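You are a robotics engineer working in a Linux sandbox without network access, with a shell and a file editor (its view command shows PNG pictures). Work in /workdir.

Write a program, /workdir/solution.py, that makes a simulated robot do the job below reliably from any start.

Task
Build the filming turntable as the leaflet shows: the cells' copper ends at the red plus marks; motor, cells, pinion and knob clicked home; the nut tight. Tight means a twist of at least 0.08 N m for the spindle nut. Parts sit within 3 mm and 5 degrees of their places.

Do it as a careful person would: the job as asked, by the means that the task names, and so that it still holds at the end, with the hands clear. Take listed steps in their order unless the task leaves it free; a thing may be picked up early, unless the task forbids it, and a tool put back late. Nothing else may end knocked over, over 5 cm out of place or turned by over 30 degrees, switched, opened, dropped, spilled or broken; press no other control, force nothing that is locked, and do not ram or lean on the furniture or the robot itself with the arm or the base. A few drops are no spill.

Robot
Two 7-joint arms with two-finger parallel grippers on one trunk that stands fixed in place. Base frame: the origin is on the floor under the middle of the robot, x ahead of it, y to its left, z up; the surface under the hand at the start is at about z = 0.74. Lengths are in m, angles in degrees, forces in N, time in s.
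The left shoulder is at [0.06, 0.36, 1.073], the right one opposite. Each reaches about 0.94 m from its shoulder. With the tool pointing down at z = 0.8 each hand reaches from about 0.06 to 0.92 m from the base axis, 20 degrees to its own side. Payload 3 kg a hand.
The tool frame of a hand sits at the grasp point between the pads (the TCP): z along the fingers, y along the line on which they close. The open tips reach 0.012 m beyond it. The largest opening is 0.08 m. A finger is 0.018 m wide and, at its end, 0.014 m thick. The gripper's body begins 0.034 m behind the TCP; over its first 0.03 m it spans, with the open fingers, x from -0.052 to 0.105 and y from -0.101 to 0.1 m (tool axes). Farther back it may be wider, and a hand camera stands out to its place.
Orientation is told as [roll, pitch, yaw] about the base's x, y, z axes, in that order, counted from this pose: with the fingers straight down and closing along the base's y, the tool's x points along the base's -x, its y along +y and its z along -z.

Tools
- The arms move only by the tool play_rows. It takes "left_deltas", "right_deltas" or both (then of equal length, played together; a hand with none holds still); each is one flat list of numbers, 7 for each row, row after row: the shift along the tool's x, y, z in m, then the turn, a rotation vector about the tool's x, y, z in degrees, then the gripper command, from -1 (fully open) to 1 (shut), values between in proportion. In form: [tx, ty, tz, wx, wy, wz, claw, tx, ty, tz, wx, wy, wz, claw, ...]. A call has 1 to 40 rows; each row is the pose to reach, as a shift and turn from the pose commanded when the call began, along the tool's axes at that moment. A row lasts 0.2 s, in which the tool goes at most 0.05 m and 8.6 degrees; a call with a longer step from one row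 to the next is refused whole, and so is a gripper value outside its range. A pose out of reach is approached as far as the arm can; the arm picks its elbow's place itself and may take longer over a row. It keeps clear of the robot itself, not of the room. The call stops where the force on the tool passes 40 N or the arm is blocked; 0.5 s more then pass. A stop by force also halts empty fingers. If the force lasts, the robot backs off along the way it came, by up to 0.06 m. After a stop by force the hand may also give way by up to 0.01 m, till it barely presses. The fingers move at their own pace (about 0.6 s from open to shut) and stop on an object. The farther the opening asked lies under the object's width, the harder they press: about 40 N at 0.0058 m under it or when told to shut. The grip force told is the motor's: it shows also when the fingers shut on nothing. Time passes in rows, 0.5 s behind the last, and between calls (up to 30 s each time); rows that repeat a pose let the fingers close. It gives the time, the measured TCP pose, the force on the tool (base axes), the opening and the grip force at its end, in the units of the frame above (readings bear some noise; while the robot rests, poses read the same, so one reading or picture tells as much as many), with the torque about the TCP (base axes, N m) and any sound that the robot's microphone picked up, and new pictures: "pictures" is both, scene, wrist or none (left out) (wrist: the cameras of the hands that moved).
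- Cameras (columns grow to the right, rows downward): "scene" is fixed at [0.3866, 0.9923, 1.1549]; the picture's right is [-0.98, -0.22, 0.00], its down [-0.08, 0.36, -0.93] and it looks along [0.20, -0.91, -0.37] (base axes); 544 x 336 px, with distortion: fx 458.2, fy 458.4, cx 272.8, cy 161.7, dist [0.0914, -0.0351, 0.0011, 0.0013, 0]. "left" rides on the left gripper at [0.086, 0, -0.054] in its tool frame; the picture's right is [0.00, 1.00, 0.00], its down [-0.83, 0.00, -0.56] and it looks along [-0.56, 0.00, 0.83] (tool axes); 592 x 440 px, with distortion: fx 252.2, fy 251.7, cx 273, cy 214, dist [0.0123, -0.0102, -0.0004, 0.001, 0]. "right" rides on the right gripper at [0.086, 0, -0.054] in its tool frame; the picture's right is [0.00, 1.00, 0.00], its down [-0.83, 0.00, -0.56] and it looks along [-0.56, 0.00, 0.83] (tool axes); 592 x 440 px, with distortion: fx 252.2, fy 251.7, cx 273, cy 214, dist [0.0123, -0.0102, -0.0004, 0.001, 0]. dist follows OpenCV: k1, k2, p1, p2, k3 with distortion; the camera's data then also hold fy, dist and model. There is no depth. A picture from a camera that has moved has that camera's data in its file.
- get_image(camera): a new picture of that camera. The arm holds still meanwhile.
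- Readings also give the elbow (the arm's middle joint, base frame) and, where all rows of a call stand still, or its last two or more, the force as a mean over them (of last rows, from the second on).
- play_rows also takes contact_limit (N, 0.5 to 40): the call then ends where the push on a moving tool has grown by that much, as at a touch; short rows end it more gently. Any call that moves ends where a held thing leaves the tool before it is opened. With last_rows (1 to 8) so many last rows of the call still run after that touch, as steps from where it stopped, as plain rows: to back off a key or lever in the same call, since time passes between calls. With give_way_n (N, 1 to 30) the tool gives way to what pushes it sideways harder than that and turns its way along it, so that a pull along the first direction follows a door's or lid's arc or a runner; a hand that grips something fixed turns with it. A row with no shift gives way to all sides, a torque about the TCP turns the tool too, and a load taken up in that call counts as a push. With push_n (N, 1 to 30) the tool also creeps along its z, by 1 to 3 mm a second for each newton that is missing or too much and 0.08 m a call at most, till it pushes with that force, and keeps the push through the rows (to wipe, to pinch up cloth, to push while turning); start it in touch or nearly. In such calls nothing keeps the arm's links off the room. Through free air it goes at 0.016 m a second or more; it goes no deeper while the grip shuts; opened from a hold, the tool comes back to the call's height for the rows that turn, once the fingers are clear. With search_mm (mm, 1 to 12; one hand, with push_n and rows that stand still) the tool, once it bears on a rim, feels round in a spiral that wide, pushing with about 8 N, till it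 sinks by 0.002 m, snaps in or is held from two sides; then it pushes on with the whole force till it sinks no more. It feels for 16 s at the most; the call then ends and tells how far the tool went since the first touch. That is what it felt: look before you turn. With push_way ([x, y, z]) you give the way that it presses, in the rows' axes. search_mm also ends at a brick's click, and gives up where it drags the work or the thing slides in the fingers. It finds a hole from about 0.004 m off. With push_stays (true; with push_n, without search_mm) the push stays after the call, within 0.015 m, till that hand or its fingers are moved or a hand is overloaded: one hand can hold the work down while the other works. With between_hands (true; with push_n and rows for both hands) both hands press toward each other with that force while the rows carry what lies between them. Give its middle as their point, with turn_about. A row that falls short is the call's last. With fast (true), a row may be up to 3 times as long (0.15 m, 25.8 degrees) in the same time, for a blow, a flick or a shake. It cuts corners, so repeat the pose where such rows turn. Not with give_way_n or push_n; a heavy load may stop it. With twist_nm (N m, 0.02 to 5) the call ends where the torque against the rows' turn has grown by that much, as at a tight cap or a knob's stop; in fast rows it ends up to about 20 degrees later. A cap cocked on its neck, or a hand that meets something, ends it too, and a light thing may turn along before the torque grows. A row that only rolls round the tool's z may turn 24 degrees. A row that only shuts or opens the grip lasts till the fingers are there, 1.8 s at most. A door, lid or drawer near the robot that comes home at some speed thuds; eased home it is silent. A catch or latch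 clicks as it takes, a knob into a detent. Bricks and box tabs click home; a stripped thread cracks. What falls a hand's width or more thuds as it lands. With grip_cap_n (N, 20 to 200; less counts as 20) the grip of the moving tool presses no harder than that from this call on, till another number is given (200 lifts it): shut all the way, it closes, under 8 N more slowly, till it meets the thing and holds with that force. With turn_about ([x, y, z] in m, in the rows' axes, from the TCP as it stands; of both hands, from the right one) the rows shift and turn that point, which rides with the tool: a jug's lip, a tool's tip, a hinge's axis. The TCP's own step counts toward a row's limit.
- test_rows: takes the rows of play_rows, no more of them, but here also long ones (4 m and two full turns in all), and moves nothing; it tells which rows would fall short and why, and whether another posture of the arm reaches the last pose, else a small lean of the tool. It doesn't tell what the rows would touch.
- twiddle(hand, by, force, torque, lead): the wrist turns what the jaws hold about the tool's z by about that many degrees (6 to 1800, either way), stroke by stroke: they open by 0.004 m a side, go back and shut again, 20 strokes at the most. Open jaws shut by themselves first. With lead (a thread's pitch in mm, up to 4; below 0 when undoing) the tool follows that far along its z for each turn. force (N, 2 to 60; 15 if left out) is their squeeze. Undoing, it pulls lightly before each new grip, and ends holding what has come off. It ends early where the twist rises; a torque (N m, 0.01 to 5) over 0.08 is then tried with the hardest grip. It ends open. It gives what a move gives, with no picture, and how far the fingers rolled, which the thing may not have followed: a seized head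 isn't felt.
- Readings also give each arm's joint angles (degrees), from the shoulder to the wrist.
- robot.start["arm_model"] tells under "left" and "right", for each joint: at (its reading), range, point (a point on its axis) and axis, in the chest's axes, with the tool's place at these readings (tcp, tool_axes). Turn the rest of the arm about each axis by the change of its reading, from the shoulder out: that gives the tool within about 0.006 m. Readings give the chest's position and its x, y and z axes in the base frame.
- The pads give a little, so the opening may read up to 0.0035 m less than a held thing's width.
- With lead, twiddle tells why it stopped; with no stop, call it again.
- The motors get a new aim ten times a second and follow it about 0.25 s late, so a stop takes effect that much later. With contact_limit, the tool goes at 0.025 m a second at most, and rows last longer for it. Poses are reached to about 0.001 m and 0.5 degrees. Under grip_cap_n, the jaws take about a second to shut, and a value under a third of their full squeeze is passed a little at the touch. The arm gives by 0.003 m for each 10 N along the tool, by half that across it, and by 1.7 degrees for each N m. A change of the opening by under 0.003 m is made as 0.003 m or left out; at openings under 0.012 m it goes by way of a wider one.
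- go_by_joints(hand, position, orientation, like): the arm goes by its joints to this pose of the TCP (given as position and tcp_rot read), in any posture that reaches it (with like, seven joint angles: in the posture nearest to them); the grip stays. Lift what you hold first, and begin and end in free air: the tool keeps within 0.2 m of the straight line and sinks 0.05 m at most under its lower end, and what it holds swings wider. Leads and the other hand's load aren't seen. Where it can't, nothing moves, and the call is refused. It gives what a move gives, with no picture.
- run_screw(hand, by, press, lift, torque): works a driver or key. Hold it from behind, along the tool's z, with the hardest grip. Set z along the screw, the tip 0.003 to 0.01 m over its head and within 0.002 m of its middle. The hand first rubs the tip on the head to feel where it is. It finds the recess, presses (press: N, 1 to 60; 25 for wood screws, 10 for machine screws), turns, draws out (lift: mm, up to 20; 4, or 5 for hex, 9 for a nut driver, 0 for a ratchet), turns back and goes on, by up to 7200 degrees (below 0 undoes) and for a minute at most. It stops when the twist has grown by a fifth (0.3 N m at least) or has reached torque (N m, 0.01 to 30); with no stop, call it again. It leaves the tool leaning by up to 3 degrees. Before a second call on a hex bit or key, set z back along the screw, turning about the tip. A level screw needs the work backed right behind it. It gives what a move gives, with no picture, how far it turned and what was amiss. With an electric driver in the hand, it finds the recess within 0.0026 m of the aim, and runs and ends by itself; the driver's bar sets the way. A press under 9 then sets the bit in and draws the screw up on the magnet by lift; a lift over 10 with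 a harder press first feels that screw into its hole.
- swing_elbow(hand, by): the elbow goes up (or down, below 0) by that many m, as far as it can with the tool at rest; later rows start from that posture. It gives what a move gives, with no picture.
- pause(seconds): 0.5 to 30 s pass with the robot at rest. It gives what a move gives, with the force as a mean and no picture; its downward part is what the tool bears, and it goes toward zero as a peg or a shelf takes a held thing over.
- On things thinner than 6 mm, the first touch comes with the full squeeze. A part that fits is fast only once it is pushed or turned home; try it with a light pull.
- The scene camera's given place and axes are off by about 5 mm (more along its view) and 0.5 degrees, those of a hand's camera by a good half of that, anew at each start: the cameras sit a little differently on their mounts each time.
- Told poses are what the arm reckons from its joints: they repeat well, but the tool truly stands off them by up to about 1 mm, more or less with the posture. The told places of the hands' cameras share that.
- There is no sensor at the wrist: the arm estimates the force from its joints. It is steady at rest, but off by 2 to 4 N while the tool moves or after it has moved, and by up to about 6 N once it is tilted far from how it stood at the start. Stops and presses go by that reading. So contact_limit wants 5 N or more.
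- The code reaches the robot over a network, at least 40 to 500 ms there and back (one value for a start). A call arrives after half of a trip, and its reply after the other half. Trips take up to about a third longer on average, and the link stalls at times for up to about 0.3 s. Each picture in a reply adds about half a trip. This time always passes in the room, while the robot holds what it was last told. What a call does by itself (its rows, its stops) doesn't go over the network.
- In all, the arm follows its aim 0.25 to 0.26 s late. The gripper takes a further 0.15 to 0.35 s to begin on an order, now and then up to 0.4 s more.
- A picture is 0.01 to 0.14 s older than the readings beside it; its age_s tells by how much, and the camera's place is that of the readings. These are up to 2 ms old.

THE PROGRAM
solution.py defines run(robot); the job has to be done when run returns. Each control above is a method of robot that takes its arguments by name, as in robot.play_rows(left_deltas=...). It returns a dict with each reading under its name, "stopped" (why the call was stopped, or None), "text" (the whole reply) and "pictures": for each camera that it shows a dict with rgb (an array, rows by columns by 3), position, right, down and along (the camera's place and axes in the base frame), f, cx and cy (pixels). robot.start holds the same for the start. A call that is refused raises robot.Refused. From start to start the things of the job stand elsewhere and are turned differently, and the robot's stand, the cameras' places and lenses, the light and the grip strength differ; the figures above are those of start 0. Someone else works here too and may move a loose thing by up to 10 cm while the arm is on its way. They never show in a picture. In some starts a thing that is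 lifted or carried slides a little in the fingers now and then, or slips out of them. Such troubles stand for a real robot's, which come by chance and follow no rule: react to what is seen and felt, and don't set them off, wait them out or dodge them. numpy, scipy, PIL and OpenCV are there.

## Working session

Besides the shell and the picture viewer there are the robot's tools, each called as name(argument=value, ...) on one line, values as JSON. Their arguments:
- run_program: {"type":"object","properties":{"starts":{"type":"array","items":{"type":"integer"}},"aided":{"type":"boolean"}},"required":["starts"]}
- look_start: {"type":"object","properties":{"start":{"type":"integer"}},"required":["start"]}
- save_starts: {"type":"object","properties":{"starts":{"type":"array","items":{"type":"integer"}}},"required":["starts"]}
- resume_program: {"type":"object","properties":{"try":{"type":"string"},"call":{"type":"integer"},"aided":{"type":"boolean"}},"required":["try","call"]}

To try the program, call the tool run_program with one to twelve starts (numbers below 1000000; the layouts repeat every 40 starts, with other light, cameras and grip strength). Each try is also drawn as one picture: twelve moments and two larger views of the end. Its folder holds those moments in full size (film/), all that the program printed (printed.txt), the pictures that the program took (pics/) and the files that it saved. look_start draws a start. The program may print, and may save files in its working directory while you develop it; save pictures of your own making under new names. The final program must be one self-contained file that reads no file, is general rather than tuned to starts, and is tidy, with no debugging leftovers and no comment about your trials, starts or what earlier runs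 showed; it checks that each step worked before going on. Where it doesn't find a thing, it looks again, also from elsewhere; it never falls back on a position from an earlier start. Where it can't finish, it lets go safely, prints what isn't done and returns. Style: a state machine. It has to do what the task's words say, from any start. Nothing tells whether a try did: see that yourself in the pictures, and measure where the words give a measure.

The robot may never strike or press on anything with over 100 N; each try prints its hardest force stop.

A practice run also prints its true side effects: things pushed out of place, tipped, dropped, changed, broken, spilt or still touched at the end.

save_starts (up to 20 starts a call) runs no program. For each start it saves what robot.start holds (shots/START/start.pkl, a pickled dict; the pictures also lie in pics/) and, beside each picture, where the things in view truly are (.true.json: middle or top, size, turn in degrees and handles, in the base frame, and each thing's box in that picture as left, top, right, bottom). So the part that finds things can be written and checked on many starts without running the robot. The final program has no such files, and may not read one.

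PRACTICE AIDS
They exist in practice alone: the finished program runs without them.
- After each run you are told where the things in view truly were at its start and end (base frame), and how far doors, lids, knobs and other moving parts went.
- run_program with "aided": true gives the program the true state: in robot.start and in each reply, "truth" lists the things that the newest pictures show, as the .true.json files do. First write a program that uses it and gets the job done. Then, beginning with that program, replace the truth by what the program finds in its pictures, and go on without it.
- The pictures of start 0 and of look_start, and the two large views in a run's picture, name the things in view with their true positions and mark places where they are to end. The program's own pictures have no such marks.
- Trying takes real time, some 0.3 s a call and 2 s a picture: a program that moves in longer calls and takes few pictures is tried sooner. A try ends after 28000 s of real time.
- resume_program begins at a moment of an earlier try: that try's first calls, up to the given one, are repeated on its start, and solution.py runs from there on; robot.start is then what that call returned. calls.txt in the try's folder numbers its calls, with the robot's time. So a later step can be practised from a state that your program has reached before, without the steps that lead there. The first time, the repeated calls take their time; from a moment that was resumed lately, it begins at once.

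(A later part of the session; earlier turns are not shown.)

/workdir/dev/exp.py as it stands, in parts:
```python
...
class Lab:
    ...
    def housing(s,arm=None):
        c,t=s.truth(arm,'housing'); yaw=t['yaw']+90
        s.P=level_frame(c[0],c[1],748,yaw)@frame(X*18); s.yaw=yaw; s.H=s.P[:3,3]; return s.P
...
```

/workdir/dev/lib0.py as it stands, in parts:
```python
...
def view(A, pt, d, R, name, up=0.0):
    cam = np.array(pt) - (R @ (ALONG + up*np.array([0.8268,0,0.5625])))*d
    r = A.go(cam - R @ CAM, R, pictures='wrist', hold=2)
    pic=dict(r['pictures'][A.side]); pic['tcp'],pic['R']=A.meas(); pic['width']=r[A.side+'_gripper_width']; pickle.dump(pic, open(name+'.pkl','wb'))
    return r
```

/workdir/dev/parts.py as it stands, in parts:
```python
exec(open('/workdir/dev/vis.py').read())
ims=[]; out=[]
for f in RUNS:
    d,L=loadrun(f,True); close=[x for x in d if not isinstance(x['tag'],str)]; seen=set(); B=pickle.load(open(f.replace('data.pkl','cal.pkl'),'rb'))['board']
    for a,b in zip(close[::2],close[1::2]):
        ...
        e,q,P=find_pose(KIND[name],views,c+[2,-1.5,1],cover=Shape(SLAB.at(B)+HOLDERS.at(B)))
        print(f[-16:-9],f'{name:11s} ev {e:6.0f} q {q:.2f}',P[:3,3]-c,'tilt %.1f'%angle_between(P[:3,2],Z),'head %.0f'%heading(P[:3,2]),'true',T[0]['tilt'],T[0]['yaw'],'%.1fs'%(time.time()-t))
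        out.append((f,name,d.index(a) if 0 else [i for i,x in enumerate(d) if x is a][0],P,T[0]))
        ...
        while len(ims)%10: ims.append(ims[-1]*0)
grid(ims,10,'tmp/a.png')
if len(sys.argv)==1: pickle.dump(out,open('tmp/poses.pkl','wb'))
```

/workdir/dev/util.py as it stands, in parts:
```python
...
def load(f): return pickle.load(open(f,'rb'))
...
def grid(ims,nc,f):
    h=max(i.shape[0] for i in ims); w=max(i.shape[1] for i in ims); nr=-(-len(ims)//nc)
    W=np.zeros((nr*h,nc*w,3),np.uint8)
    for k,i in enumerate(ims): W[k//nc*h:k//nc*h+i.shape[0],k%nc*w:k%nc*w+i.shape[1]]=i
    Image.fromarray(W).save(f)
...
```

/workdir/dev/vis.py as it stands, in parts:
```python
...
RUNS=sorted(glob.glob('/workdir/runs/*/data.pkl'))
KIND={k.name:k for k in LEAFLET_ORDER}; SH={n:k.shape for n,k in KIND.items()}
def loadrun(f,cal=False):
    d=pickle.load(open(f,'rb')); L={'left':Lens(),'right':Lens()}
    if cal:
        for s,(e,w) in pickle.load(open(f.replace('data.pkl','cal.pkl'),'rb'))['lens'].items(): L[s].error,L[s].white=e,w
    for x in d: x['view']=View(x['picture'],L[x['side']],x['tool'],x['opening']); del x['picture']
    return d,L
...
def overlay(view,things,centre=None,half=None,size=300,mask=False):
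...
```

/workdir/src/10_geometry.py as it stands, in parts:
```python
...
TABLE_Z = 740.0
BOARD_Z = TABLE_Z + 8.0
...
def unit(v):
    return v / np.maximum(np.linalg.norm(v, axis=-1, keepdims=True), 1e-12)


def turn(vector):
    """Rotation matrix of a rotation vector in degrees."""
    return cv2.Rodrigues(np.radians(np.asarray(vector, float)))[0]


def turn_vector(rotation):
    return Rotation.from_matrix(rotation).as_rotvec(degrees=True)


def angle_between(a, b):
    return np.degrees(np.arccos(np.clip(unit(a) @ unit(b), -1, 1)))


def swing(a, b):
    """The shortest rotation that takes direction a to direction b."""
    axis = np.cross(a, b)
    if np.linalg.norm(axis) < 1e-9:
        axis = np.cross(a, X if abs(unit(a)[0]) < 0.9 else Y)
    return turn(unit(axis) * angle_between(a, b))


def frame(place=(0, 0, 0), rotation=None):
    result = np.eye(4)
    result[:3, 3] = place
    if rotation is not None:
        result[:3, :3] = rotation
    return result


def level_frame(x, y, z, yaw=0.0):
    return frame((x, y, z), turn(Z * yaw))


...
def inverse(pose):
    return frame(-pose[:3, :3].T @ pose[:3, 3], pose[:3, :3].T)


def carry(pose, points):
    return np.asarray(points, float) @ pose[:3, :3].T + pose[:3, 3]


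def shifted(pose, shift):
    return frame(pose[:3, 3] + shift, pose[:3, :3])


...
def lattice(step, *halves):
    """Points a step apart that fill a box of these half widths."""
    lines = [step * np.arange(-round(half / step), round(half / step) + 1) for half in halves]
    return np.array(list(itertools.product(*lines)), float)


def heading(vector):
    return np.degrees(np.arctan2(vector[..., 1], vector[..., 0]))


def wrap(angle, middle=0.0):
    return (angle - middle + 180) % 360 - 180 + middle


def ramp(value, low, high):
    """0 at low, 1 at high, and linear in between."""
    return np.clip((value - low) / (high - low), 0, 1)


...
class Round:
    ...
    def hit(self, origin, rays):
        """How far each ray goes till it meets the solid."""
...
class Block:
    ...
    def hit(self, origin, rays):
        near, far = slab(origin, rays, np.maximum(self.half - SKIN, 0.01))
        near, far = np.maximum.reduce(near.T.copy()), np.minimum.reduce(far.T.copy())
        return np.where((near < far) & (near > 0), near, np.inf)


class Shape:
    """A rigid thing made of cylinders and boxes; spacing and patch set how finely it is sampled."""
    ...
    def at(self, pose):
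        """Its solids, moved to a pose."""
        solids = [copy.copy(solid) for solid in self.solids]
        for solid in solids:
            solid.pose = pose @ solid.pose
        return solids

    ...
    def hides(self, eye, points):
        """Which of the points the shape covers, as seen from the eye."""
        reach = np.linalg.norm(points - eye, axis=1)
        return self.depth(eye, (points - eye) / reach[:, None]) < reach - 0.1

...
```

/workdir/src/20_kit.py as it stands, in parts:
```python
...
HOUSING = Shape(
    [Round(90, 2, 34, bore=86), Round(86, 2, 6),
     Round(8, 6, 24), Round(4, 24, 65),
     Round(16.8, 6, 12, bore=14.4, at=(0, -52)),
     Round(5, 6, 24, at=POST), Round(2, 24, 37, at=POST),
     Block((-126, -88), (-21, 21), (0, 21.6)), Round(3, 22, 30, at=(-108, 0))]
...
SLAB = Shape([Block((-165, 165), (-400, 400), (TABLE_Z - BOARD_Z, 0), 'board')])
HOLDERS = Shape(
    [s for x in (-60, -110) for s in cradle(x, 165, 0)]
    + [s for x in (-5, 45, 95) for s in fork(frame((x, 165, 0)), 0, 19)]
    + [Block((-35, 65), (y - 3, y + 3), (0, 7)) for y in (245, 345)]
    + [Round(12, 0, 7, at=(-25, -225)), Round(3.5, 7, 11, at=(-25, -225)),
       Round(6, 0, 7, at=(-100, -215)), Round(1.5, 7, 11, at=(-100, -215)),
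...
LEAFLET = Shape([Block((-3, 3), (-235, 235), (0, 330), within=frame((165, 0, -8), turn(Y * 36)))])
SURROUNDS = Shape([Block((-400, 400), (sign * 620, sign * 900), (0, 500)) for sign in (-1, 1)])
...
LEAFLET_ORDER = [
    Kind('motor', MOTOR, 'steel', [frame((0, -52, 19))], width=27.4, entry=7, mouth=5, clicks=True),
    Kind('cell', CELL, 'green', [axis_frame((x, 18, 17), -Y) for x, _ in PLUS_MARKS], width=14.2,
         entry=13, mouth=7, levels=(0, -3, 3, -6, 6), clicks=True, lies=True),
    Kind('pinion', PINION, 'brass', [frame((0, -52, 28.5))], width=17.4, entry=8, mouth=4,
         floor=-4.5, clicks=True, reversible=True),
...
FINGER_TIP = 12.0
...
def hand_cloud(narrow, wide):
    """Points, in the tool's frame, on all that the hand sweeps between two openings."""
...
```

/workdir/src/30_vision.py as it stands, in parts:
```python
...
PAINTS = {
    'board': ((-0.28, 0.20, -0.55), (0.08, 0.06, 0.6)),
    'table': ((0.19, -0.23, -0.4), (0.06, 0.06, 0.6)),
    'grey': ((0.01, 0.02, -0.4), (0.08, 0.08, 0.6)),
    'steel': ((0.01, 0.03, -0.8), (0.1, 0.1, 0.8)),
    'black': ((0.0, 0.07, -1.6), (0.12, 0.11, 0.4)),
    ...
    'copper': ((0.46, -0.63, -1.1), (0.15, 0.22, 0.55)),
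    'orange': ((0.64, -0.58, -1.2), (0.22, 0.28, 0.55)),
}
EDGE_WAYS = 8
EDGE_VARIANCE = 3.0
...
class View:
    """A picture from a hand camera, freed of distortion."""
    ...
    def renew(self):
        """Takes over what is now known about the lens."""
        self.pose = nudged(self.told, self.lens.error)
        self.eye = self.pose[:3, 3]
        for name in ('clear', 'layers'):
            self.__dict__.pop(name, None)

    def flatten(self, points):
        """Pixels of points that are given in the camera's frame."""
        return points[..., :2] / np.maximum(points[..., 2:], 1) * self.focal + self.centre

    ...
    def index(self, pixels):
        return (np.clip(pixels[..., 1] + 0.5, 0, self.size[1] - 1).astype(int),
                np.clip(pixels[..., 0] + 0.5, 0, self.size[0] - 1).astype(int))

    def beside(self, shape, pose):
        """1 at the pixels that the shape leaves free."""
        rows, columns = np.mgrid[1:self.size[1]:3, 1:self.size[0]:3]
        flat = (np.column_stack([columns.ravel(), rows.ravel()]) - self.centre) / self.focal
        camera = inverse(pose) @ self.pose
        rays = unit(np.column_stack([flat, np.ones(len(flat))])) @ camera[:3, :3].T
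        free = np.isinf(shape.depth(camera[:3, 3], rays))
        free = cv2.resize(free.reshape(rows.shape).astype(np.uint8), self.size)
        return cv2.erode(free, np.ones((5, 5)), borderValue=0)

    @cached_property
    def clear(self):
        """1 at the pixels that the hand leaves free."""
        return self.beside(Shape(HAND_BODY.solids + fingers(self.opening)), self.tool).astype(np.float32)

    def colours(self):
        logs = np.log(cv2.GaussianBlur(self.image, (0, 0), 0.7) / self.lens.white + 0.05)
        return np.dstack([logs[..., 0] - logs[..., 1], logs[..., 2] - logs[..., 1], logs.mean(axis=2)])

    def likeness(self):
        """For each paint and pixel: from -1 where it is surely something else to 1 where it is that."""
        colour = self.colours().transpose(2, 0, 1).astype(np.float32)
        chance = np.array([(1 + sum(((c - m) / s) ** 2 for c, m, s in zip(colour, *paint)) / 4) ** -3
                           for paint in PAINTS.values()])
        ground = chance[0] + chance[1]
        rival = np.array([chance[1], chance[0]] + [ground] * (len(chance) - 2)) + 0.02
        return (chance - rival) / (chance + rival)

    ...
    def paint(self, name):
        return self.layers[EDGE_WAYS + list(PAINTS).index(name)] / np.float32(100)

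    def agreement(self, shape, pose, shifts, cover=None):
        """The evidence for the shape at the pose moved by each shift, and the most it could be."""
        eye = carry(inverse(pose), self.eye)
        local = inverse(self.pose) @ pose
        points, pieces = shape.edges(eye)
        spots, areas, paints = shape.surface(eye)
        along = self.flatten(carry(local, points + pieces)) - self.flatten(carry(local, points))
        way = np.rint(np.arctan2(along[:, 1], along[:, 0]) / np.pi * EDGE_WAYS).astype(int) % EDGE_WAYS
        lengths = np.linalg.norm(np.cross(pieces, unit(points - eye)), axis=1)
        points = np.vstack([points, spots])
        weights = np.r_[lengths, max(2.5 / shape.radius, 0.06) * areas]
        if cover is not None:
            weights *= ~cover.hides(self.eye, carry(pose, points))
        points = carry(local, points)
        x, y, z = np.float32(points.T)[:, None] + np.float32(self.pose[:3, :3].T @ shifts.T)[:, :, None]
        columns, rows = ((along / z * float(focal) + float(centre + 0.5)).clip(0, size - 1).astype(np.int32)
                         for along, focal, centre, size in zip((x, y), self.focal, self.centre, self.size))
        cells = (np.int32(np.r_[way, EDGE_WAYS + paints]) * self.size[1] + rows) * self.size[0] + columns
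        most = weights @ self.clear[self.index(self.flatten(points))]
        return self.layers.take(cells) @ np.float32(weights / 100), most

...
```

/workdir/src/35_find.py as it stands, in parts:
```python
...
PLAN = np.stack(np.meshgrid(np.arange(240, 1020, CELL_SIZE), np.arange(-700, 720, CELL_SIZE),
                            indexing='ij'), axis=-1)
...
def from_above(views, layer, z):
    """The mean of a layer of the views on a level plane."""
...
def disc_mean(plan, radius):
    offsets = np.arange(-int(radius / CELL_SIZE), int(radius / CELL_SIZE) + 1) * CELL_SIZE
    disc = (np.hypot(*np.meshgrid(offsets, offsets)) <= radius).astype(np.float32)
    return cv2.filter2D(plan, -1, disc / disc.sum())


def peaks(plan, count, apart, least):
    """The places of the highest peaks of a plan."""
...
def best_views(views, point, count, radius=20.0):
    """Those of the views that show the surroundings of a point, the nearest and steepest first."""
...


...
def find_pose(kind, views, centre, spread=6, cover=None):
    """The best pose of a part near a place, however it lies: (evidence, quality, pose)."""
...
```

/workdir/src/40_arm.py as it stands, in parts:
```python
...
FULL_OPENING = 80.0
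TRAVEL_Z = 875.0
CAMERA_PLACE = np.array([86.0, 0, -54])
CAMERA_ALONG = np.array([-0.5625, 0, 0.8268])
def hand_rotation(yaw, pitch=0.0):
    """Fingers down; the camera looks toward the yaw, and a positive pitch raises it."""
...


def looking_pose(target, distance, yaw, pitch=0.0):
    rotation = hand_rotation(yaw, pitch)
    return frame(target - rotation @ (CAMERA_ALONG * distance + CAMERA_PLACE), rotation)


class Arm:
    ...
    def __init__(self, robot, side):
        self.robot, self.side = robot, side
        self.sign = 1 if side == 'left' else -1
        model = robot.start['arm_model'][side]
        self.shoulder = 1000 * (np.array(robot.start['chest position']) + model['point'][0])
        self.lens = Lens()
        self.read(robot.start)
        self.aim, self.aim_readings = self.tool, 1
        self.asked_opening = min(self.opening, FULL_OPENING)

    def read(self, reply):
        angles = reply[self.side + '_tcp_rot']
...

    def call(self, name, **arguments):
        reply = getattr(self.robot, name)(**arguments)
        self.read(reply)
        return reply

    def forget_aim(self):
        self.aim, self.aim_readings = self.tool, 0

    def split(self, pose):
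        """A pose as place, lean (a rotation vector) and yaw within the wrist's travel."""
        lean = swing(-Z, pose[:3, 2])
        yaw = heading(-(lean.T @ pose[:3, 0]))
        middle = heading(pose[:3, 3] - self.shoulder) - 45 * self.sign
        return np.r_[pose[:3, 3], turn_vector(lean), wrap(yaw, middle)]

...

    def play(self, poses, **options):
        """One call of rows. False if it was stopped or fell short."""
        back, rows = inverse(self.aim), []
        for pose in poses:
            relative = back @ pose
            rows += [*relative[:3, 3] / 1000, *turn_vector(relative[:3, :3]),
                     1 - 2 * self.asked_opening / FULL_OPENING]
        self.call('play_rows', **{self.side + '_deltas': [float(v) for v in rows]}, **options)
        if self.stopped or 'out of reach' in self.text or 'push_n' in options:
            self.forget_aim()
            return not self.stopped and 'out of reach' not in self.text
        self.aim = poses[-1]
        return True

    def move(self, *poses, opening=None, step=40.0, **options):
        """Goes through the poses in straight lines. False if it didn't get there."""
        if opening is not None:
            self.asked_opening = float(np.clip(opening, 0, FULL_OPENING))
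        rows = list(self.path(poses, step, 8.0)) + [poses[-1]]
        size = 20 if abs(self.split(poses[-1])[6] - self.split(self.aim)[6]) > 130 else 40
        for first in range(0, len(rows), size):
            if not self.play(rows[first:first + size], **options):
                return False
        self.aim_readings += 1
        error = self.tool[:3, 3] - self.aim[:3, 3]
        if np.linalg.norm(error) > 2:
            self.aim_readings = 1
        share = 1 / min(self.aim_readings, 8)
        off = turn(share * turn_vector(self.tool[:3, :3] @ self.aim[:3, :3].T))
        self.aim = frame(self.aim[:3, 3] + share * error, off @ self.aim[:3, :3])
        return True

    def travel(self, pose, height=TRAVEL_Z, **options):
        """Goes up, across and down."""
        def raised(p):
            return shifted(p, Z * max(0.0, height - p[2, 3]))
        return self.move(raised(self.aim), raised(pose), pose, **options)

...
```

```bash
cd /workdir && cat >> src/35_find.py <<'E'
def sightings(kind, views, scene, count):
    """Places where the kind's paint shows, and the pose that fits best at each."""
    family = NEUTRALS if kind.paint in NEUTRALS else (kind.paint,)
    alike = Shape([solid for solid in scene.fixtures() + scene.assembly.at(scene.housing)
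                   if solid.paint in family] + LEAFLET.at(scene.board))
    plan = from_above(views, lambda view: view.paint(kind.paint).clip(0) * view.beside(alike, np.eye(4)),
                      BOARD_Z + 8)
    radius = max(solid.radius for solid in kind.shape.solids)
    for x, y in peaks(disc_mean(plan, radius) - 0.7 * disc_mean(plan, 2 * radius + 6), count, 2 * radius, 0.08):
        centre = np.array([x, y, BOARD_Z + 6])
        near = best_views(views, centre, 2, radius)
        yield find_pose(kind, near, centre, 12, scene.cover(centre, loose=False))


E
sed -i "s/^EDGE_WAYS = 8/NEUTRALS = ('grey', 'steel', 'black')\nEDGE_WAYS = 8/" src/30_vision.py
cat > src/45_scene.py <<'E'
# ---------------------------------------------------------------------------------------------
# What is known of the bench
# ---------------------------------------------------------------------------------------------

@dataclass(eq=False)
class Part:
    kind: Kind
    pose: np.ndarray


class Scene:
    """The board, the housing with what has been built into it, and the loose parts."""

    def __init__(self, board, housing):
        self.board, self.housing = board, housing
        self.loose, self.built = [], []
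        self.assembly = HOUSING

    def free_seats(self, kind):
        return [seat for seat in kind.seats if not any(seat is taken for _, taken in self.built)]

    def build(self, kind, seat):
        self.built.append((kind, seat))
        self.assembly = Shape(self.assembly.solids + kind.shape.at(seat), HOUSING.spacing, HOUSING.patch)

    def fixtures(self):
        return SLAB.at(self.board) + HOLDERS.at(self.board)

    def solids(self, without=None, loose=True):
        parts = [part for part in self.loose if loose and part is not without]
        return (self.fixtures() + self.assembly.at(self.housing)
                + [solid for part in parts for solid in part.kind.shape.at(part.pose)])

    def cover(self, centre, without=None, loose=True):
        """What might hide a thing at this place."""
        return Shape([solid for solid in self.solids(without, loose)
                      if np.linalg.norm(solid.pose[:3, 3] - centre) < np.linalg.norm(solid.half) + 60])

    def terrain(self, without=None):
        return Terrain(self.solids(without) + LEAFLET.at(self.board) + SURROUNDS.at(self.board))

    def take_stock(self, views):
        """Finds the loose parts anew, the clearest sightings first."""
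        wanted = {kind: len(self.free_seats(kind)) for kind in LEAFLET_ORDER}
        seen = [(quality, Part(kind, pose)) for kind, count in wanted.items() if count
                for _, quality, pose in sightings(kind, views, self, count + 3)]
        self.loose = []
        for quality, part in sorted(seen, key=lambda item: -item[0]):
            if quality > 0.2 and wanted[part.kind] and not any(overlap(part, other) for other in self.loose):
                self.loose.append(part)
                wanted[part.kind] -= 1


def overlap(part, other):
    reach = max(part.kind.shape.solids[0].radius, other.kind.shape.solids[0].radius)
    return np.linalg.norm((part.pose - other.pose)[:2, 3]) < reach + 4


class Terrain:
    """The height of all things as seen from above, widened by each of the margins."""

    CORNER, SIZE = PLAN[0, 0].astype(int), (PLAN[-1, -1] - PLAN[0, 0]).astype(int)
    MARGINS = (2, 4, 8, 14)
    CROWDING = np.array([np.inf, 2.0, 1.0, 0.3, 0.0])

    def __init__(self, solids):
        heights = np.full(self.SIZE, TABLE_Z, np.float32)
        for solid in solids:
            middle, reach = solid.pose[:2, 3], (np.abs(solid.pose[:3, :3]) @ solid.half)[:2] + 1
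            (x0, y0), (x1, y1) = self.cells(middle - reach), self.cells(middle + reach)
            ground = np.mgrid[x0:x1, y0:y1].reshape(2, -1).T + self.CORNER - middle
            eye, inward = np.array([*middle, 1e6]), inverse(solid.pose)
            rays = np.column_stack([ground / 1e6, np.full(len(ground), -1.0)]) @ inward[:3, :3].T
            tops = 1e6 - solid.hit(carry(inward, eye), rays).reshape(x1 - x0, y1 - y0)
            heights[x0:x1, y0:y1] = np.maximum(heights[x0:x1, y0:y1], tops)
        self.heights, widened = heights, []
        for more in np.diff(self.MARGINS, prepend=0):
            heights = cv2.dilate(heights, cv2.getStructuringElement(cv2.MORPH_ELLIPSE, (2 * more + 1,) * 2))
            widened.append(heights)
        self.widened = np.dstack(widened)

    def cells(self, points):
        return np.clip(points[..., :2] - self.CORNER + 0.5, 0, self.SIZE - 1).astype(int)

    def gaps(self, poses, cloud):
        """For each pose and margin, how far the cloud stays above everything."""
        points = cloud @ poses[:, :3, :3].transpose(0, 2, 1) + poses[:, None, :3, 3]
        cells = self.cells(points)
        return (points[..., 2:] - self.widened[cells[..., 0], cells[..., 1]]).min(axis=1)

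    def crowding(self, poses, cloud):
        """A cost for each pose: infinite where the cloud would touch, 0 where it has ample room."""
        return self.CROWDING[np.sum(self.gaps(poses, cloud) > 0.7, axis=1)]

    def free_spots(self, radius):
        """Places on the board that have nothing within the radius."""
        flat = np.uint8(np.abs(self.heights - BOARD_Z) < 0.5)
        room = cv2.distanceTransform(flat, cv2.DIST_L2, 5)[::20, ::20]
        return np.argwhere(room > radius) * 20 + self.CORNER


E
cat > src/50_plan.py <<'E'
# ---------------------------------------------------------------------------------------------
# Planning
# ---------------------------------------------------------------------------------------------

PICK_GAP, RELEASE_GAP = 4.0, 2.5
SPINS = np.array([level_frame(0, 0, 0, yaw) for yaw in range(0, 360, 10)])


@dataclass
class Goals:
    """Poses that would do for a part, what each costs, and the seat that each stands for."""
    poses: np.ndarray
    costs: np.ndarray
    seats: list
    gap: float = RELEASE_GAP
    slant: float = 52
    roll: float = 20


def pick_goals(part):
    return Goals(part.pose @ SPINS, np.zeros(len(SPINS)), [None] * len(SPINS), gap=PICK_GAP)


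def seat_goals(kind, scene):
    """The part in any of its free seats, best with the camera looking in over the housing."""
    flips = [np.eye(4)] + [frame(0, turn(Y * 180))] * (kind.lies and kind.reversible)
    seats, poses = zip(*((seat, scene.housing @ seat @ flip @ spin)
                         for seat in scene.free_seats(kind) for flip in flips for spin in SPINS))
    poses = np.array(poses)
    inward = (scene.housing - poses)[:, :3, 3] * (1, 1, 0)
    facing = np.sum(np.cross(poses[:, :3, 1], Z) * inward, axis=1)
    return Goals(poses, (1 - np.clip(facing / 50, -1, 1)) * 0.6, seats, slant=kind.slant, roll=6)


def rest_goals(part, terrain, arms):
    """The part set down on the board, where both arms reach it and it will come to rest well."""
    kind = part.kind
    spots = terrain.free_spots(kind.shape.radius + 8 + 14 * (kind.shape.radius < 50))
    farthest = np.max([np.linalg.norm(spots - arm.shoulder[:2], axis=1) for arm in arms], axis=0)
    bother = 3 * ramp(farthest, 660, 860) + np.linalg.norm(spots - part.pose[:2, 3], axis=1) / 200
    chosen = []
    for k in np.argsort(bother):
        if len(chosen) < 6 and all(np.linalg.norm(spots[k] - spots[other]) > 45 for other in chosen):
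            chosen.append(k)
    poses, costs = [], []
    for tilt in range(-180, 180, 10):
        standing, lying = abs(tilt), abs(abs(tilt) - 90)
        if lying > 30 and (kind.lies or standing > 40):
            continue
        cost = lying / 8 if kind.lies else min(standing / 8, 12 + lying / 8)
        attitude = frame(0, turn(Y * tilt))
        height = BOARD_Z - carry(attitude, kind.shape.cloud)[:, 2].min()
        for k in chosen:
            poses += list(frame((*spots[k], height)) @ SPINS[::2] @ attitude)
            costs += [bother[k] + cost] * len(SPINS[::2])
    poses, costs = np.reshape(poses, (-1, 4, 4)), np.array(costs)
    if kind.lies:
        outward = unit(poses[:, :2, 3] - arms[0].shoulder[:2]) @ turn(Z * 45 * arms[0].sign)[:2, :2]
        costs += 3 * np.abs(np.sum(poses[:, :2, 2] * outward, axis=1))
    return Goals(poses, costs, [None] * len(poses))


def holds(kind):
    """Ways to hold the part: a cost, and the tool's pose in the part's frame."""
    for pitch, (rank, level) in itertools.product(range(-180, 180, 5), enumerate(kind.levels)):
        cos, sin = np.cos(np.radians(pitch)), abs(np.sin(np.radians(pitch)))
        deepest = (level - kind.floor - 9 * sin) / cos if cos > 0.6 else 7
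        rotation = hand_rotation(0, pitch)
        for beyond in {min(option, deepest) for option in (7, 5.5, 4, 2)}:
            if beyond >= 3.5 * sin * sin:
                yield (0.2 * rank + 0.3 * (7 - beyond),
                       frame(Z * level - rotation[:, 2] * (FINGER_TIP - beyond), rotation))


def efforts(arm, hold, goals):
    """What each goal costs with this hold, apart from crowding."""
    tools = goals.poses @ hold
    lean = angle_between(tools[:, :3, 2], -Z)
    roll = np.abs(90 - angle_between(tools[:, :3, 1], Z))
    fits = (lean <= goals.slant) & (roll <= goals.roll)
    costs = np.full(len(tools), np.inf)
    costs[fits] = (goals.costs + lean / 15 + roll / 8)[fits] + arm.effort(tools[fits])
    return costs


def best_goal(arm, kind, hold, goals, terrain, bound=np.inf):
    """The cost and the index of the best goal for this hold, or (inf, None)."""
    costs, cloud = efforts(arm, hold, goals), hand_cloud(kind.width, kind.width + 2 * goals.gap)
    best, order = (np.inf, None), np.argsort(costs)
    for batch in np.array_split(order, len(order) // 12 + 1):
        if not len(batch) or costs[batch[0]] >= min(bound, best[0]):
            break
        totals = costs[batch] + terrain.crowding(goals.poses[batch] @ hold, cloud)
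        if totals.min() < best[0]:
            best = totals.min(), batch[totals.argmin()]
    return best


@dataclass
class Plan:
    cost: float
    arm: Arm
    grasp: np.ndarray           # the tool's pose at the pick
    hold: np.ndarray            # the tool's pose in the part's frame
    goal: np.ndarray            # the tool's pose at the end


def plan_move(part, arms, goals_for, terrain):
    """The easiest way for one of the arms to take the part to one of its goals, or None."""
    kind, picks, options, best = part.kind, pick_goals(part), [], None
    for arm in arms:
        goals = goals_for(arm)
        for cost, hold in holds(kind):
            cost += 0.5 * arm.parked
            least = efforts(arm, hold, picks).min()
            if least < np.inf:
                least += efforts(arm, hold, goals).min(initial=np.inf)
                options.append((cost + least, cost, arm, hold, goals))
    for least, cost, arm, hold, goals in sorted(options, key=lambda option: option[0]):
        bound = best.cost if best else 30
        if least >= bound:
            break
        pick_cost, pick = best_goal(arm, kind, hold, picks, terrain, bound - cost)
        goal_cost, goal = best_goal(arm, kind, hold, goals, terrain, bound - cost - pick_cost)
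        if cost + pick_cost + goal_cost < bound:
            best = Plan(cost + pick_cost + goal_cost, arm, picks.poses[pick] @ hold, hold, goals.poses[goal] @ hold)
    return best


def viewpoints(arm, target, distance, terrain, cover):
    """Two poses from which the arm's camera sees the target from different sides, and their cost."""
    outward = heading(target - arm.shoulder)
    options = list(itertools.product((0, 40, 90), (0, 15, 30), range(0, 360, 20)))
    poses = np.array([looking_pose(target, distance + farther,
                                   turn(turn(Z * outward) @ Y * -lean) @ hand_rotation(outward + yaw))
                      for farther, lean, yaw in options])
    eyes = poses[:, :3, :3] @ CAMERA_PLACE + poses[:, :3, 3]
    around = target + lattice(8, 8, 8, 0) + Z * 4
    costs = arm.effort(poses) + np.array(options) @ (1 / 40, 1 / 15, 0)
    costs += np.where(terrain.gaps(poses, hand_cloud(FULL_OPENING, FULL_OPENING))[:, -1] > 15, 0, np.inf)
    costs += 4 * ramp(angle_between(eyes - target, Z), 45, 70)
    costs += [5 * cover.hides(eye, around).mean() if cost < np.inf else 0 for eye, cost in zip(eyes, costs)]
    sights = unit(eyes - target)
    turning = angle_between(poses[:, :3, 0], arm.aim[:3, 0]) / 150
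    pairs = (costs + turning)[:, None] + costs + 6 * ramp(sights @ sights.T, 0.76, 0.95) - sights @ sights.T
    first, second = np.unravel_index(pairs.argmin(), pairs.shape)
    return pairs.min(), poses[first], poses[second]


E
python3 - <<'E'
p='src/40_arm.py'; s=open(p).read()
s=s.replace("TRAVEL_Z = 875.0\n","")
s=s.replace('''def looking_pose(target, distance, yaw, pitch=0.0):
    rotation = hand_rotation(yaw, pitch)
''','''def looking_pose(target, distance, rotation):
''')
s=s.replace('''        self.asked_opening = min(self.opening, FULL_OPENING)
''','''        self.asked_opening = min(self.opening, FULL_OPENING)
        self.parked, self.clicks, self.failures = False, 0, []
''')
s=s.replace('''        self.read(reply)
        return reply
''','''        self.read(reply)
        self.parked = False
        self.clicks += 'heard' in self.text and ('snap' in self.text or 'click' in self.text)
        return reply
''')
a=s.index("    def split"); b=s.index("    def play")
s=s[:a]+'''    def twist(self, poses):
        """The wrist's turn from the middle of its travel, and the yaw of that middle."""
        x, z = poses[..., :3, 0], poses[..., :3, 2]
        level = x + (z - Z) * x[..., 2:] / (1 - z[..., 2:])
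        middle = heading(poses[..., :3, 3] - self.shoulder) - 45 * self.sign
        return wrap(heading(-level) - middle), middle

    def effort(self, poses):
        """A cost for each pose: it grows toward the arm's limits, and near poses that went wrong."""
        span = poses[:, :3, 3] - 207 * poses[:, :3, 2] - self.shoulder
        along = np.sum(span * poses[:, :3, 2], axis=1)
        stretch = np.hypot(np.sqrt(np.sum(span * span, axis=1) - along ** 2) - 88, along)
        strain = np.max([(stretch - 560) / 148, (420 - stretch) / 130,
                         (np.abs(self.twist(poses)[0]) - 70) / 80], axis=0).clip(0)
        costs = np.where(strain < 1, 4 * strain ** 3, np.inf)
        for failed in self.failures:
            apart = np.linalg.norm((poses - failed)[:, :3] * (1, 1, 1, 0.01), axis=(1, 2))
            costs += 4 * ramp(apart, 0.9, 0.2)
        return costs

    def path(self, poses, step, turn_step=8.0):
        """Poses, a row apart, from the aim through the given ones. Each of these lasts two rows."""
        def split(pose):
            return np.r_[pose[:3, 3], turn_vector(swing(-Z, pose[:3, 2])), sum(self.twist(pose))]

        last = split(self.aim)
        for pose in poses:
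            change = split(pose) - last
            count = max(np.linalg.norm(change[:3]) / step, (np.linalg.norm(change[3:6]) + abs(change[6])) / turn_step)
            for share in np.linspace(0, 1, int(np.ceil(count)) + 1)[1:]:
                state = last + share * change
                yield frame(state[:3], turn(state[3:6]) @ hand_rotation(state[6]))
            last = last + change
            yield pose

'''+s[b:]
a=s.index("        rows = list(self.path("); b=s.index("        for first in range")
s=s[:a]+'''        rows = list(self.path(poses, step))
        size = 20 if abs(self.twist(poses[-1])[0] - self.twist(self.aim)[0]) > 100 else 40
'''+s[b:]
a=s.index("    def travel"); 
s=s[:a]+'''    def travel(self, pose, terrain, load=np.empty((0, 3)), opening=None):
        """Goes up as far as the hand and its load need to clear everything, across, and down."""
        cloud = np.vstack([hand_cloud(0, FULL_OPENING)[::2], load])
        lift = np.clip(20 - terrain.gaps(np.array([self.aim, *self.path([pose], 12)]), cloud)[:, -1].min(), 0, 200)
        corners = [shifted(self.aim, Z * lift), shifted(pose, Z * lift)] if lift else []
        return self.move(*corners, pose, opening=opening)

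    def set_opening(self, opening):
        self.asked_opening = float(np.clip(opening, 0, FULL_OPENING))
        self.play([self.aim] * 4)

    def park(self):
        if not self.parked:
            above = shifted(self.aim, Z * max(0, 900 - self.aim[2, 3]))
            self.parked = self.move(above, frame((330, 370 * self.sign, 1000), hand_rotation(0)))

    def look(self):
        picture = self.robot.get_image(camera=self.side)['pictures'][self.side]
        return View(picture, self.lens, self.tool, self.opening)


'''
open(p,'w').write(s)
E
cat > dev/survey.py <<'E'
exec(open('/workdir/dev/vis.py').read())
for f in RUNS:
    if len(sys.argv)>1 and not any(a in f for a in sys.argv[1:]): continue
    d,L=loadrun(f,True); cal=pickle.load(open(f.replace('data.pkl','cal.pkl'),'rb'))
    sv=[x for x in d if x['tag']=='survey']; views=[x['view'] for x in sv]
    T={}
    for x in sv:
        for t in x['truth']: T[tuple(t['centre'])]=t
    sc=Scene(cal['board'],cal['housing']['left']); t0=time.time()
    print(f)
    for k in LEAFLET_ORDER:
        row=[]
        for e,q,P in sightings(k,views,sc,len(k.seats)+3):
            t=min(T.values(),key=lambda t:np.linalg.norm(np.array(t['centre'])*1000-P[:3,3])); e_=np.linalg.norm(np.array(t['centre'])*1000-P[:3,3])
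            row.append(('*%.1f'%e_ if k.name in t['name'] and e_<15 else t['name'][-6:] if e_<t['size'][0]*500+5 else '-')+' q%.2f'%q)
        print('  %-11s'%k.name,' | '.join(row))
    print('  %.1f s'%(time.time()-t0))
E
python3 dev/survey.py
```

```text
/workdir/runs/011_start0/data.pkl
  motor       - q0.19 | - q0.38 | - q0.29 | *9.9 q0.46
  cell        *3.5 q0.36 | *3.5 q0.36 | *3.4 q0.15 | *10.0 q0.27 | *3.4 q0.15
  pinion      *3.6 q0.51 | n cell q0.33 | - q0.23 | - q0.58
  small gear  *1.1 q0.64
  large gear  *1.8 q0.57
  roller      *3.8 q0.22 | *10.5 q0.23 | n cell q0.25 | *1.6 q0.11 | - q0.20 | pinion q0.31
  knob        - q0.44 | latter q0.41 | latter q0.36 | latter q0.42
  platter     *5.8 q0.54
  nut         - q0.47 | - q0.52 | - q0.34 |  motor q0.59
  plinth      *2.1 q0.60 | - q0.35 | - q0.33 | - q0.46
  13.1 s
/workdir/runs/011_start7/data.pkl
  motor       le nut q0.35 | plinth q0.35 | - q0.26 | - q0.23
  cell        *3.0 q0.24 | *3.2 q0.23 | *2.5 q0.34 | *3.2 q0.36
  pinion      - q0.61 | - q0.29 | - q0.37 | n cell q0.13
  small gear  *3.8 q0.58
  large gear  *4.6 q0.56
  roller      roller q0.58 | - q0.48 | *6.7 q0.12 | - q0.31 | pinion q0.33 | - q0.18
  knob        *13.8 q0.34 | - q0.27 | - q0.35 | - q0.38
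  platter     *1.3 q0.55 | - q-0.01
  nut         *2.4 q0.42 | plinth q0.68 | - q0.50 | - q0.34
  plinth      - q0.32 | - q0.36 | - q0.39 | - q0.37
  13.3 s
/workdir/runs/018_start12/data.pkl
  motor       le nut q0.36 | - q0.31 | latter q0.40 | - q0.32
  cell        *6.6 q0.26 | *1.7 q0.29 | *5.4 q0.23 | *5.1 q0.23 | *0.9 q0.32
  pinion      *0.9 q0.28 | - q0.26 | roller q0.26 | roller q0.14
  small gear  *4.8 q0.58
  large gear  *1.8 q0.61
  roller      *0.4 q0.25 | *2.8 q0.23 | *1.8 q0.23 | - q0.20 | - q0.02 | n cell q0.04
  knob        *6.4 q0.34 | - q0.32 | latter q0.32 | - q0.36
  platter     *1.5 q0.52 | - q0.10 | - q-0.00
  nut         *1.1 q0.56 | - q0.52 | latter q0.30 | latter q0.34
  plinth      *0.3 q0.69 | - q0.41 | - q0.37 | - q0.40
  15.5 s
/workdir/runs/018_start14/data.pkl
  motor       le nut q0.41 | *0.6 q0.29 | - q0.53 | - q0.22
  cell        *3.9 q0.31 | *4.9 q0.32 | *1.7 q0.27 | *1.6 q0.27 | *1.7 q0.27
  pinion      *0.6 q0.28 | - q0.33 | - q0.15 | n cell q0.17
  small gear  *6.6 q0.62
  large gear  *1.4 q0.61
  roller      *1.9 q0.22 | *0.4 q0.29 | *0.6 q0.28 | - q0.18 | - q0.10 | - q0.05
  knob        - q0.41 | latter q0.41 | latter q0.46 | - q0.42
  platter     *1.4 q0.50 | - q0.08 | - q0.05
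  nut         *0.5 q0.57 |  motor q0.39 | - q0.58 | - q0.49
  plinth      *0.2 q0.69 | - q0.40 | - q0.36 | - q0.30
  15.3 s
/workdir/runs/018_start31/data.pkl
  motor       le nut q0.40 | - q0.28 | *7.0 q0.42 | - q0.22
  cell        *1.9 q0.38 | *1.9 q0.38 | *14.6 q0.34 | *5.2 q0.22 | *5.7 q0.22
  pinion      *1.1 q0.59 | n cell q0.28 | - q0.26 | roller q0.18
  small gear  *7.5 q0.71
  large gear  *0.9 q0.54
  roller      *2.3 q0.30 | *3.8 q0.22 | pinion q0.32 | *4.1 q0.31 | - q0.04 | n cell q0.29
  knob        - q0.37 | *8.4 q0.27 | latter q0.40 | latter q0.31
  platter     *3.3 q0.53
  nut         *1.0 q0.48 | - q0.54 |  motor q0.42 | - q0.46
  plinth      *1.2 q0.70 | - q0.42 | - q0.36 | - q0.39
  13.9 s
/workdir/runs/018_start39/data.pkl
  motor       - q0.38 | *2.7 q0.44 | - q0.35 | - q0.30
  cell        *1.3 q0.32 | *1.6 q0.33 | *1.6 q0.33 | *1.2 q0.32 | *1.6 q0.33
  pinion      *0.6 q0.41 | - q0.31 | - q0.21 | - q0.43
  small gear  *5.9 q0.67
  large gear  *1.0 q0.61
  roller      *0.7 q0.25 | *1.0 q0.24 | *1.8 q0.26 | - q0.33 | - q0.23 | - q0.24
  knob        - q0.30 | - q0.38 | - q0.31 | - q0.24
  platter     *1.4 q0.50 | - q0.05 | - q-0.08 | - q-0.15
  nut         - q0.27 |  motor q0.45 | - q0.35 | - q0.53
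  plinth      *0.8 q0.68 | - q0.33 | latter q0.37 | - q0.29
  15.1 s
```

```bash
cd /workdir && cat > /tmp/v.py <<'E'
exec(open('/workdir/dev/vis.py').read())
f=RUNS[1]
d,L=loadrun(f,True); cal=pickle.load(open(f.replace('data.pkl','cal.pkl'),'rb'))
views=[x['view'] for x in d if x['tag']=='survey']
ims=[overlay(v,[],size=520) for v in views]
grid(ims,3,'tmp/a.png')
sc=Scene(cal['board'],cal['housing']['left'])
P=[]
for name in ('steel','black'):
    alike = Shape([solid for solid in sc.fixtures() + sc.assembly.at(sc.housing) if solid.paint in NEUTRALS] + LEAFLET.at(sc.board))
    plan = from_above(views, lambda view: view.paint(name).clip(0) * view.beside(alike, np.eye(4)), BOARD_Z + 8)
    P.append(np.dstack([plan*255]*3).clip(0,255).astype(np.uint8)[::-1,::-1])
grid(P,2,'tmp/b.png')
a=cv2.imread('tmp/a.png'); b=cv2.imread('tmp/b.png'); b=np.pad(b,((0,0),(0,a.shape[1]-b.shape[1]),(0,0))); cv2.imwrite('tmp/a.png',np.vstack([a,b]))
E
python3 /tmp/v.py
```

```text
(no output)
```

View /workdir/tmp/a.png

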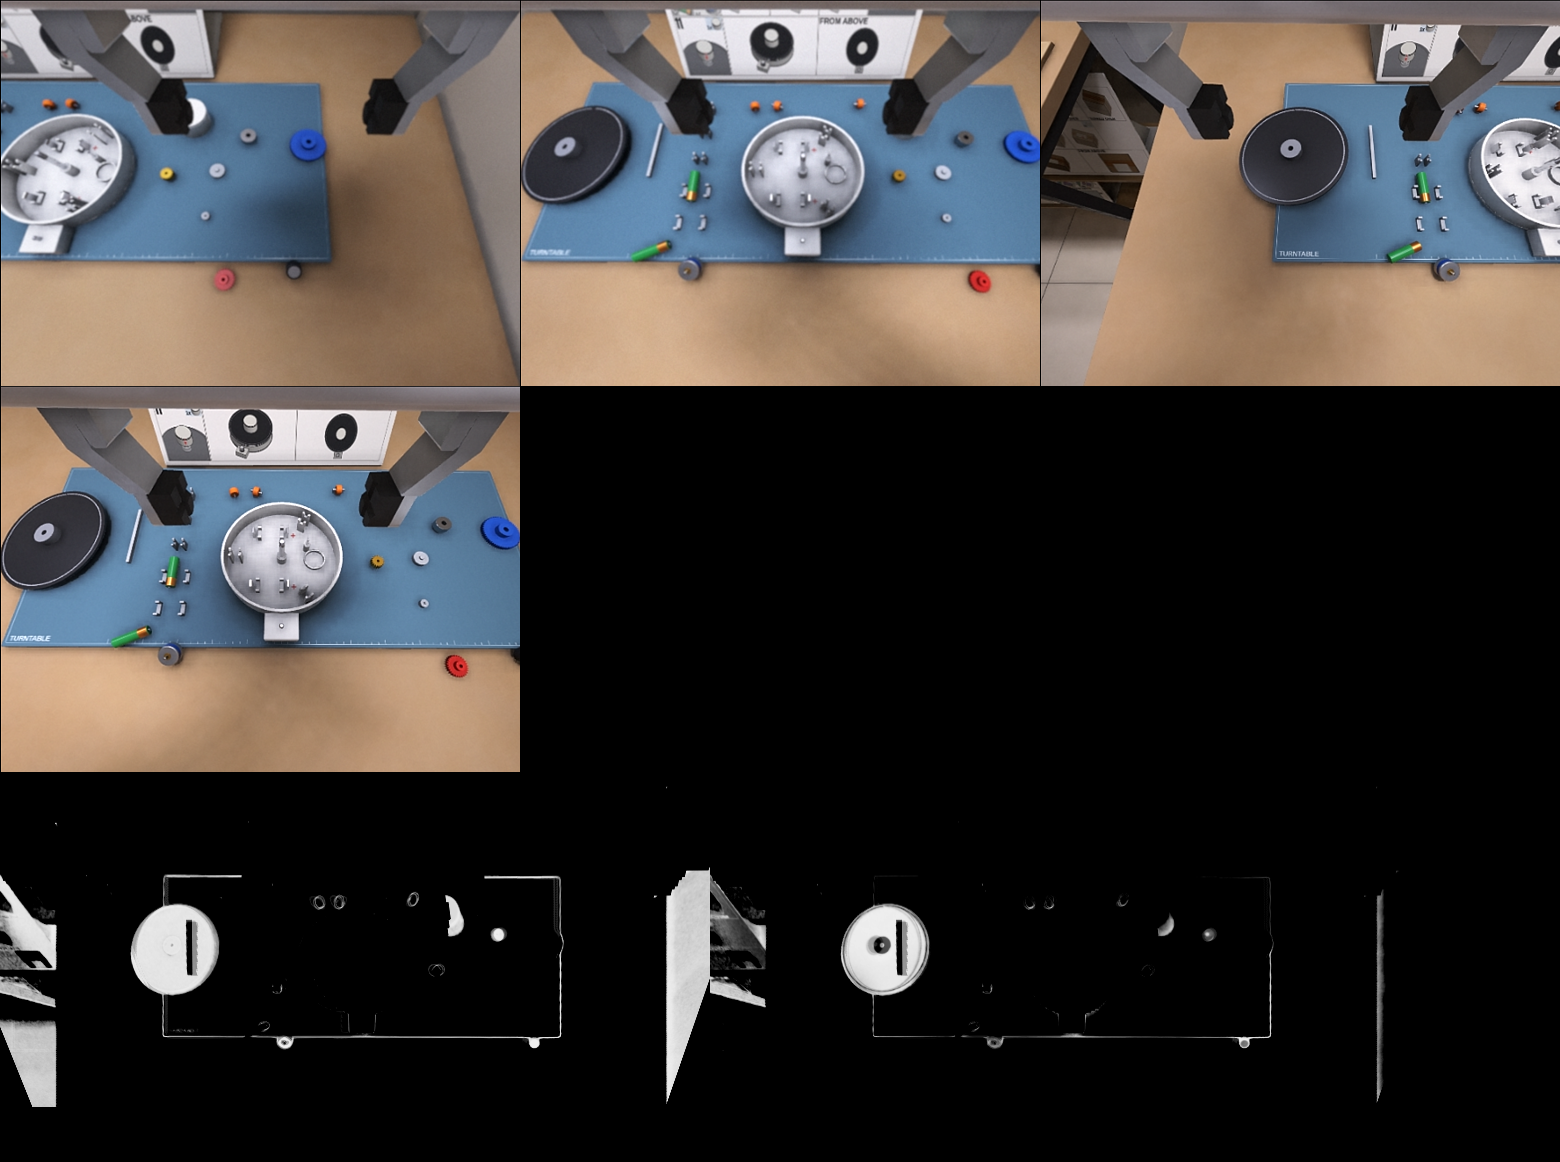

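```bash
cd /workdir && python3 - <<'E'
p='src/30_vision.py'; s=open(p).read()
a=s.index("        ground = chance[0] + chance[1]"); b=s.index("    @cached_property\n    def layers")
s=s[:a]+'''        named = dict(zip(PAINTS, chance))
        rival = np.array([0.02 + sum(named[other] for other in GROUNDS + WARM * (name in WARM) if other != name)
                          for name in PAINTS])
        return (chance - rival) / (chance + rival)

'''+s[b:]
s=s.replace("NEUTRALS = ('grey', 'steel', 'black')\n","GROUNDS, NEUTRALS, WARM = ('board', 'table'), ('grey', 'steel', 'black'), ('red', 'orange', 'brass')\n")
s=s.replace('''        if cover is not None:
            weights *= ~cover.hides(self.eye, carry(pose, points))
        points = carry(local, points)
''','''        whole = weights.sum()
        if cover is not None:
            weights *= ~cover.hides(self.eye, carry(pose, points))
        points = carry(local, points)
''')
s=s.replace("most = weights @ self.clear[self.index(self.flatten(points))]","most = 0.4 * whole + 0.6 * weights @ self.clear[self.index(self.flatten(points))]")
s=s.replace("'orange': ((0.64, -0.58, -1.2), (0.22, 0.28, 0.55))","'orange': ((0.7, -0.6, -1.1), (0.22, 0.25, 0.55))")
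open(p,'w').write(s)
E
cat > dev/confuse.py <<'E'
exec(open('/workdir/dev/vis.py').read())
K=['motor','nut','knob','pinion','roller','small gear','cell']
print(K)
for f in RUNS:
    d,L=loadrun(f,True); close=[x for x in d if not isinstance(x['tag'],str)]; seen=set(); B=pickle.load(open(f.replace('data.pkl','cal.pkl'),'rb'))['board']
    for a,b in zip(close[::2],close[1::2]):
        name,c=a['tag']
        if name not in K or name in seen: continue
        seen.add(name); views=[a['view'],b['view']]
        R=[find_pose(KIND[k],views,c+[2,-1.5,1],cover=Shape(SLAB.at(B)+HOLDERS.at(B))) for k in K]
        print(f'{name:11s}',f[-16:-9],' '.join('%5.2f/%3.0f%s'%(r[1],r[0],'*' if k==name else ' ') for k,r in zip(K,R)),flush=True)
        for v in views: v.renew()
E
python3 dev/confuse.py | sort
```

```text
['motor', 'nut', 'knob', 'pinion', 'roller', 'small gear', 'cell']
cell        _start0 -0.01/-10  -0.16/-67  -0.03/-18  -0.22/-34  -0.12/-38  -0.36/-72   0.46/214*
cell        _start7 -0.01/ -8  -0.08/-25  -0.01/ -4  -0.35/-56  -0.14/-45  -0.22/-58   0.56/252*
cell        start12  0.01/  7  -0.21/-67  -0.03/-13  -0.36/-54  -0.14/-32  -0.16/-42   0.61/273*
cell        start14  0.03/ 20  -0.20/-53   0.03/ 15  -0.26/-40  -0.08/-22  -0.15/-42   0.56/251*
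cell        start31  0.20/108  -0.02/ -7   0.13/ 67  -0.30/-50  -0.04/-13  -0.01/ -3   0.54/252*
cell        start39 -0.01/ -6  -0.14/-40   0.03/ 15  -0.31/-51  -0.13/-39  -0.22/-50   0.54/240*
knob        _start0  0.26/159   0.24/113   0.33/200* -0.18/-29  -0.09/-28  -0.20/-45   0.08/ 24 
knob        _start7  0.25/178   0.30/147   0.34/203* -0.19/-31  -0.05/-14  -0.09/-23   0.12/ 38 
knob        start12  0.15/113   0.19/ 85   0.38/206* -0.18/-27  -0.10/-33  -0.10/-27  -0.06/-21 
knob        start14  0.17/140   0.25/118   0.37/225* -0.22/-32  -0.07/-21  -0.17/-45   0.10/ 31 
knob        start31  0.21/148   0.33/115   0.37/201* -0.15/-23  -0.07/-22  -0.09/-21  -0.05/-17 
knob        start39  0.14/111   0.23/107   0.34/202* -0.20/-33  -0.07/-21  -0.19/-46   0.09/ 25 
motor       _start0  0.48/427*  0.44/224   0.20/ 88  -0.13/-22  -0.11/-33  -0.14/-37  -0.03/ -9 
motor       _start7  0.50/429*  0.40/199   0.38/161  -0.09/-13  -0.10/-32  -0.13/-34  -0.14/-47 
motor       start12  0.49/415*  0.45/229   0.08/ 34  -0.14/-21  -0.14/-44  -0.17/-38  -0.09/-26 
motor       start14  0.49/426*  0.47/223   0.17/ 76  -0.11/-21  -0.09/-27  -0.10/-28  -0.11/-39 
motor       start31  0.51/450*  0.38/192   0.14/ 65  -0.14/-23  -0.14/-44  -0.15/-40  -0.06/-19 
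motor       start39  0.42/375*  0.38/196   0.26/116  -0.07/-12  -0.14/-45  -0.16/-40  -0.08/-26 
nut         _start0  0.19/130   0.33/154*  0.19/ 77  -0.21/-36  -0.16/-50  -0.23/-50  -0.14/-46 
nut         _start7  0.31/214   0.55/251*  0.46/205  -0.16/-30  -0.10/-32  -0.12/-31  -0.05/-16 
nut         start12  0.36/212   0.51/233*  0.32/140  -0.23/-40  -0.16/-50  -0.15/-40  -0.07/-21 
nut         start14  0.41/247   0.54/270*  0.35/156  -0.20/-38  -0.16/-50  -0.13/-34  -0.07/-20 
nut         start31  0.32/191   0.51/255*  0.31/136  -0.23/-37  -0.22/-57  -0.14/-37  -0.05/-16 
nut         start39  0.15/103   0.26/116*  0.25/ 94  -0.16/-29  -0.15/-48  -0.20/-48  -0.11/-28 
pinion      _start0 -0.08/-60  -0.21/-60  -0.01/ -8   0.33/ 76* -0.26/-76  -0.33/-74  -0.07/-19 
pinion      _start7 -0.03/-26  -0.22/-73   0.04/ 22   0.39/ 92* -0.20/-56  -0.30/-75  -0.03/ -8 
pinion      start12 -0.05/-38  -0.21/-65  -0.01/ -6   0.34/ 79* -0.28/-79  -0.36/-72  -0.09/-26 
pinion      start14 -0.04/-33  -0.21/-64   0.00/  0   0.39/ 91* -0.25/-75  -0.30/-75  -0.09/-26 
pinion      start31 -0.07/-56  -0.23/-64   0.01/  5   0.33/ 78* -0.24/-75  -0.32/-76  -0.11/-32 
pinion      start39 -0.11/-74  -0.21/-69  -0.04/-20   0.33/ 77* -0.29/-78  -0.39/-74  -0.12/-35 
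roller      _start0 -0.01/ -6  -0.10/-34   0.12/ 63  -0.34/-49   0.34/105* -0.22/-52  -0.00/ -1 
roller      _start7 -0.20/-123  -0.30/-91  -0.12/-45  -0.60/-90  -0.43/-127* -0.51/-103  -0.32/-88 
roller      start12  0.06/ 48  -0.05/-23   0.19/104  -0.29/-46   0.39/117* -0.18/-48   0.02/  7 
roller      start14  0.09/ 63   0.12/ 44   0.05/ 28  -0.37/-53   0.24/ 74* -0.26/-62   0.02/  5 
roller      start31  0.04/ 34  -0.08/-22   0.17/ 94  -0.37/-52   0.40/124* -0.23/-54   0.04/ 10 
roller      start39 -0.00/ -1  -0.02/ -8  -0.00/ -3  -0.25/-41   0.20/ 62* -0.13/-35  -0.07/-20 
small gear  _start0 -0.12/-91  -0.30/-104  -0.13/-76  -0.41/-70  -0.23/-68   0.43/188* -0.12/-42 
small gear  _start7 -0.01/-12   0.03/  9   0.03/ 14  -0.26/-45  -0.13/-39   0.47/204* -0.09/-30 
small gear  start12 -0.14/-103  -0.29/-101  -0.11/-66  -0.40/-67  -0.25/-68   0.41/181* -0.14/-42 
small gear  start14  0.00/  2  -0.29/-89  -0.04/-26  -0.46/-68  -0.20/-62   0.44/200* -0.12/-35 
small gear  start31 -0.02/-15  -0.02/ -7  -0.05/-30  -0.47/-69  -0.24/-67   0.43/183* -0.06/-20 
small gear  start39 -0.10/-64  -0.25/-69  -0.08/-43  -0.41/-66  -0.23/-64   0.42/185* -0.07/-21 
```

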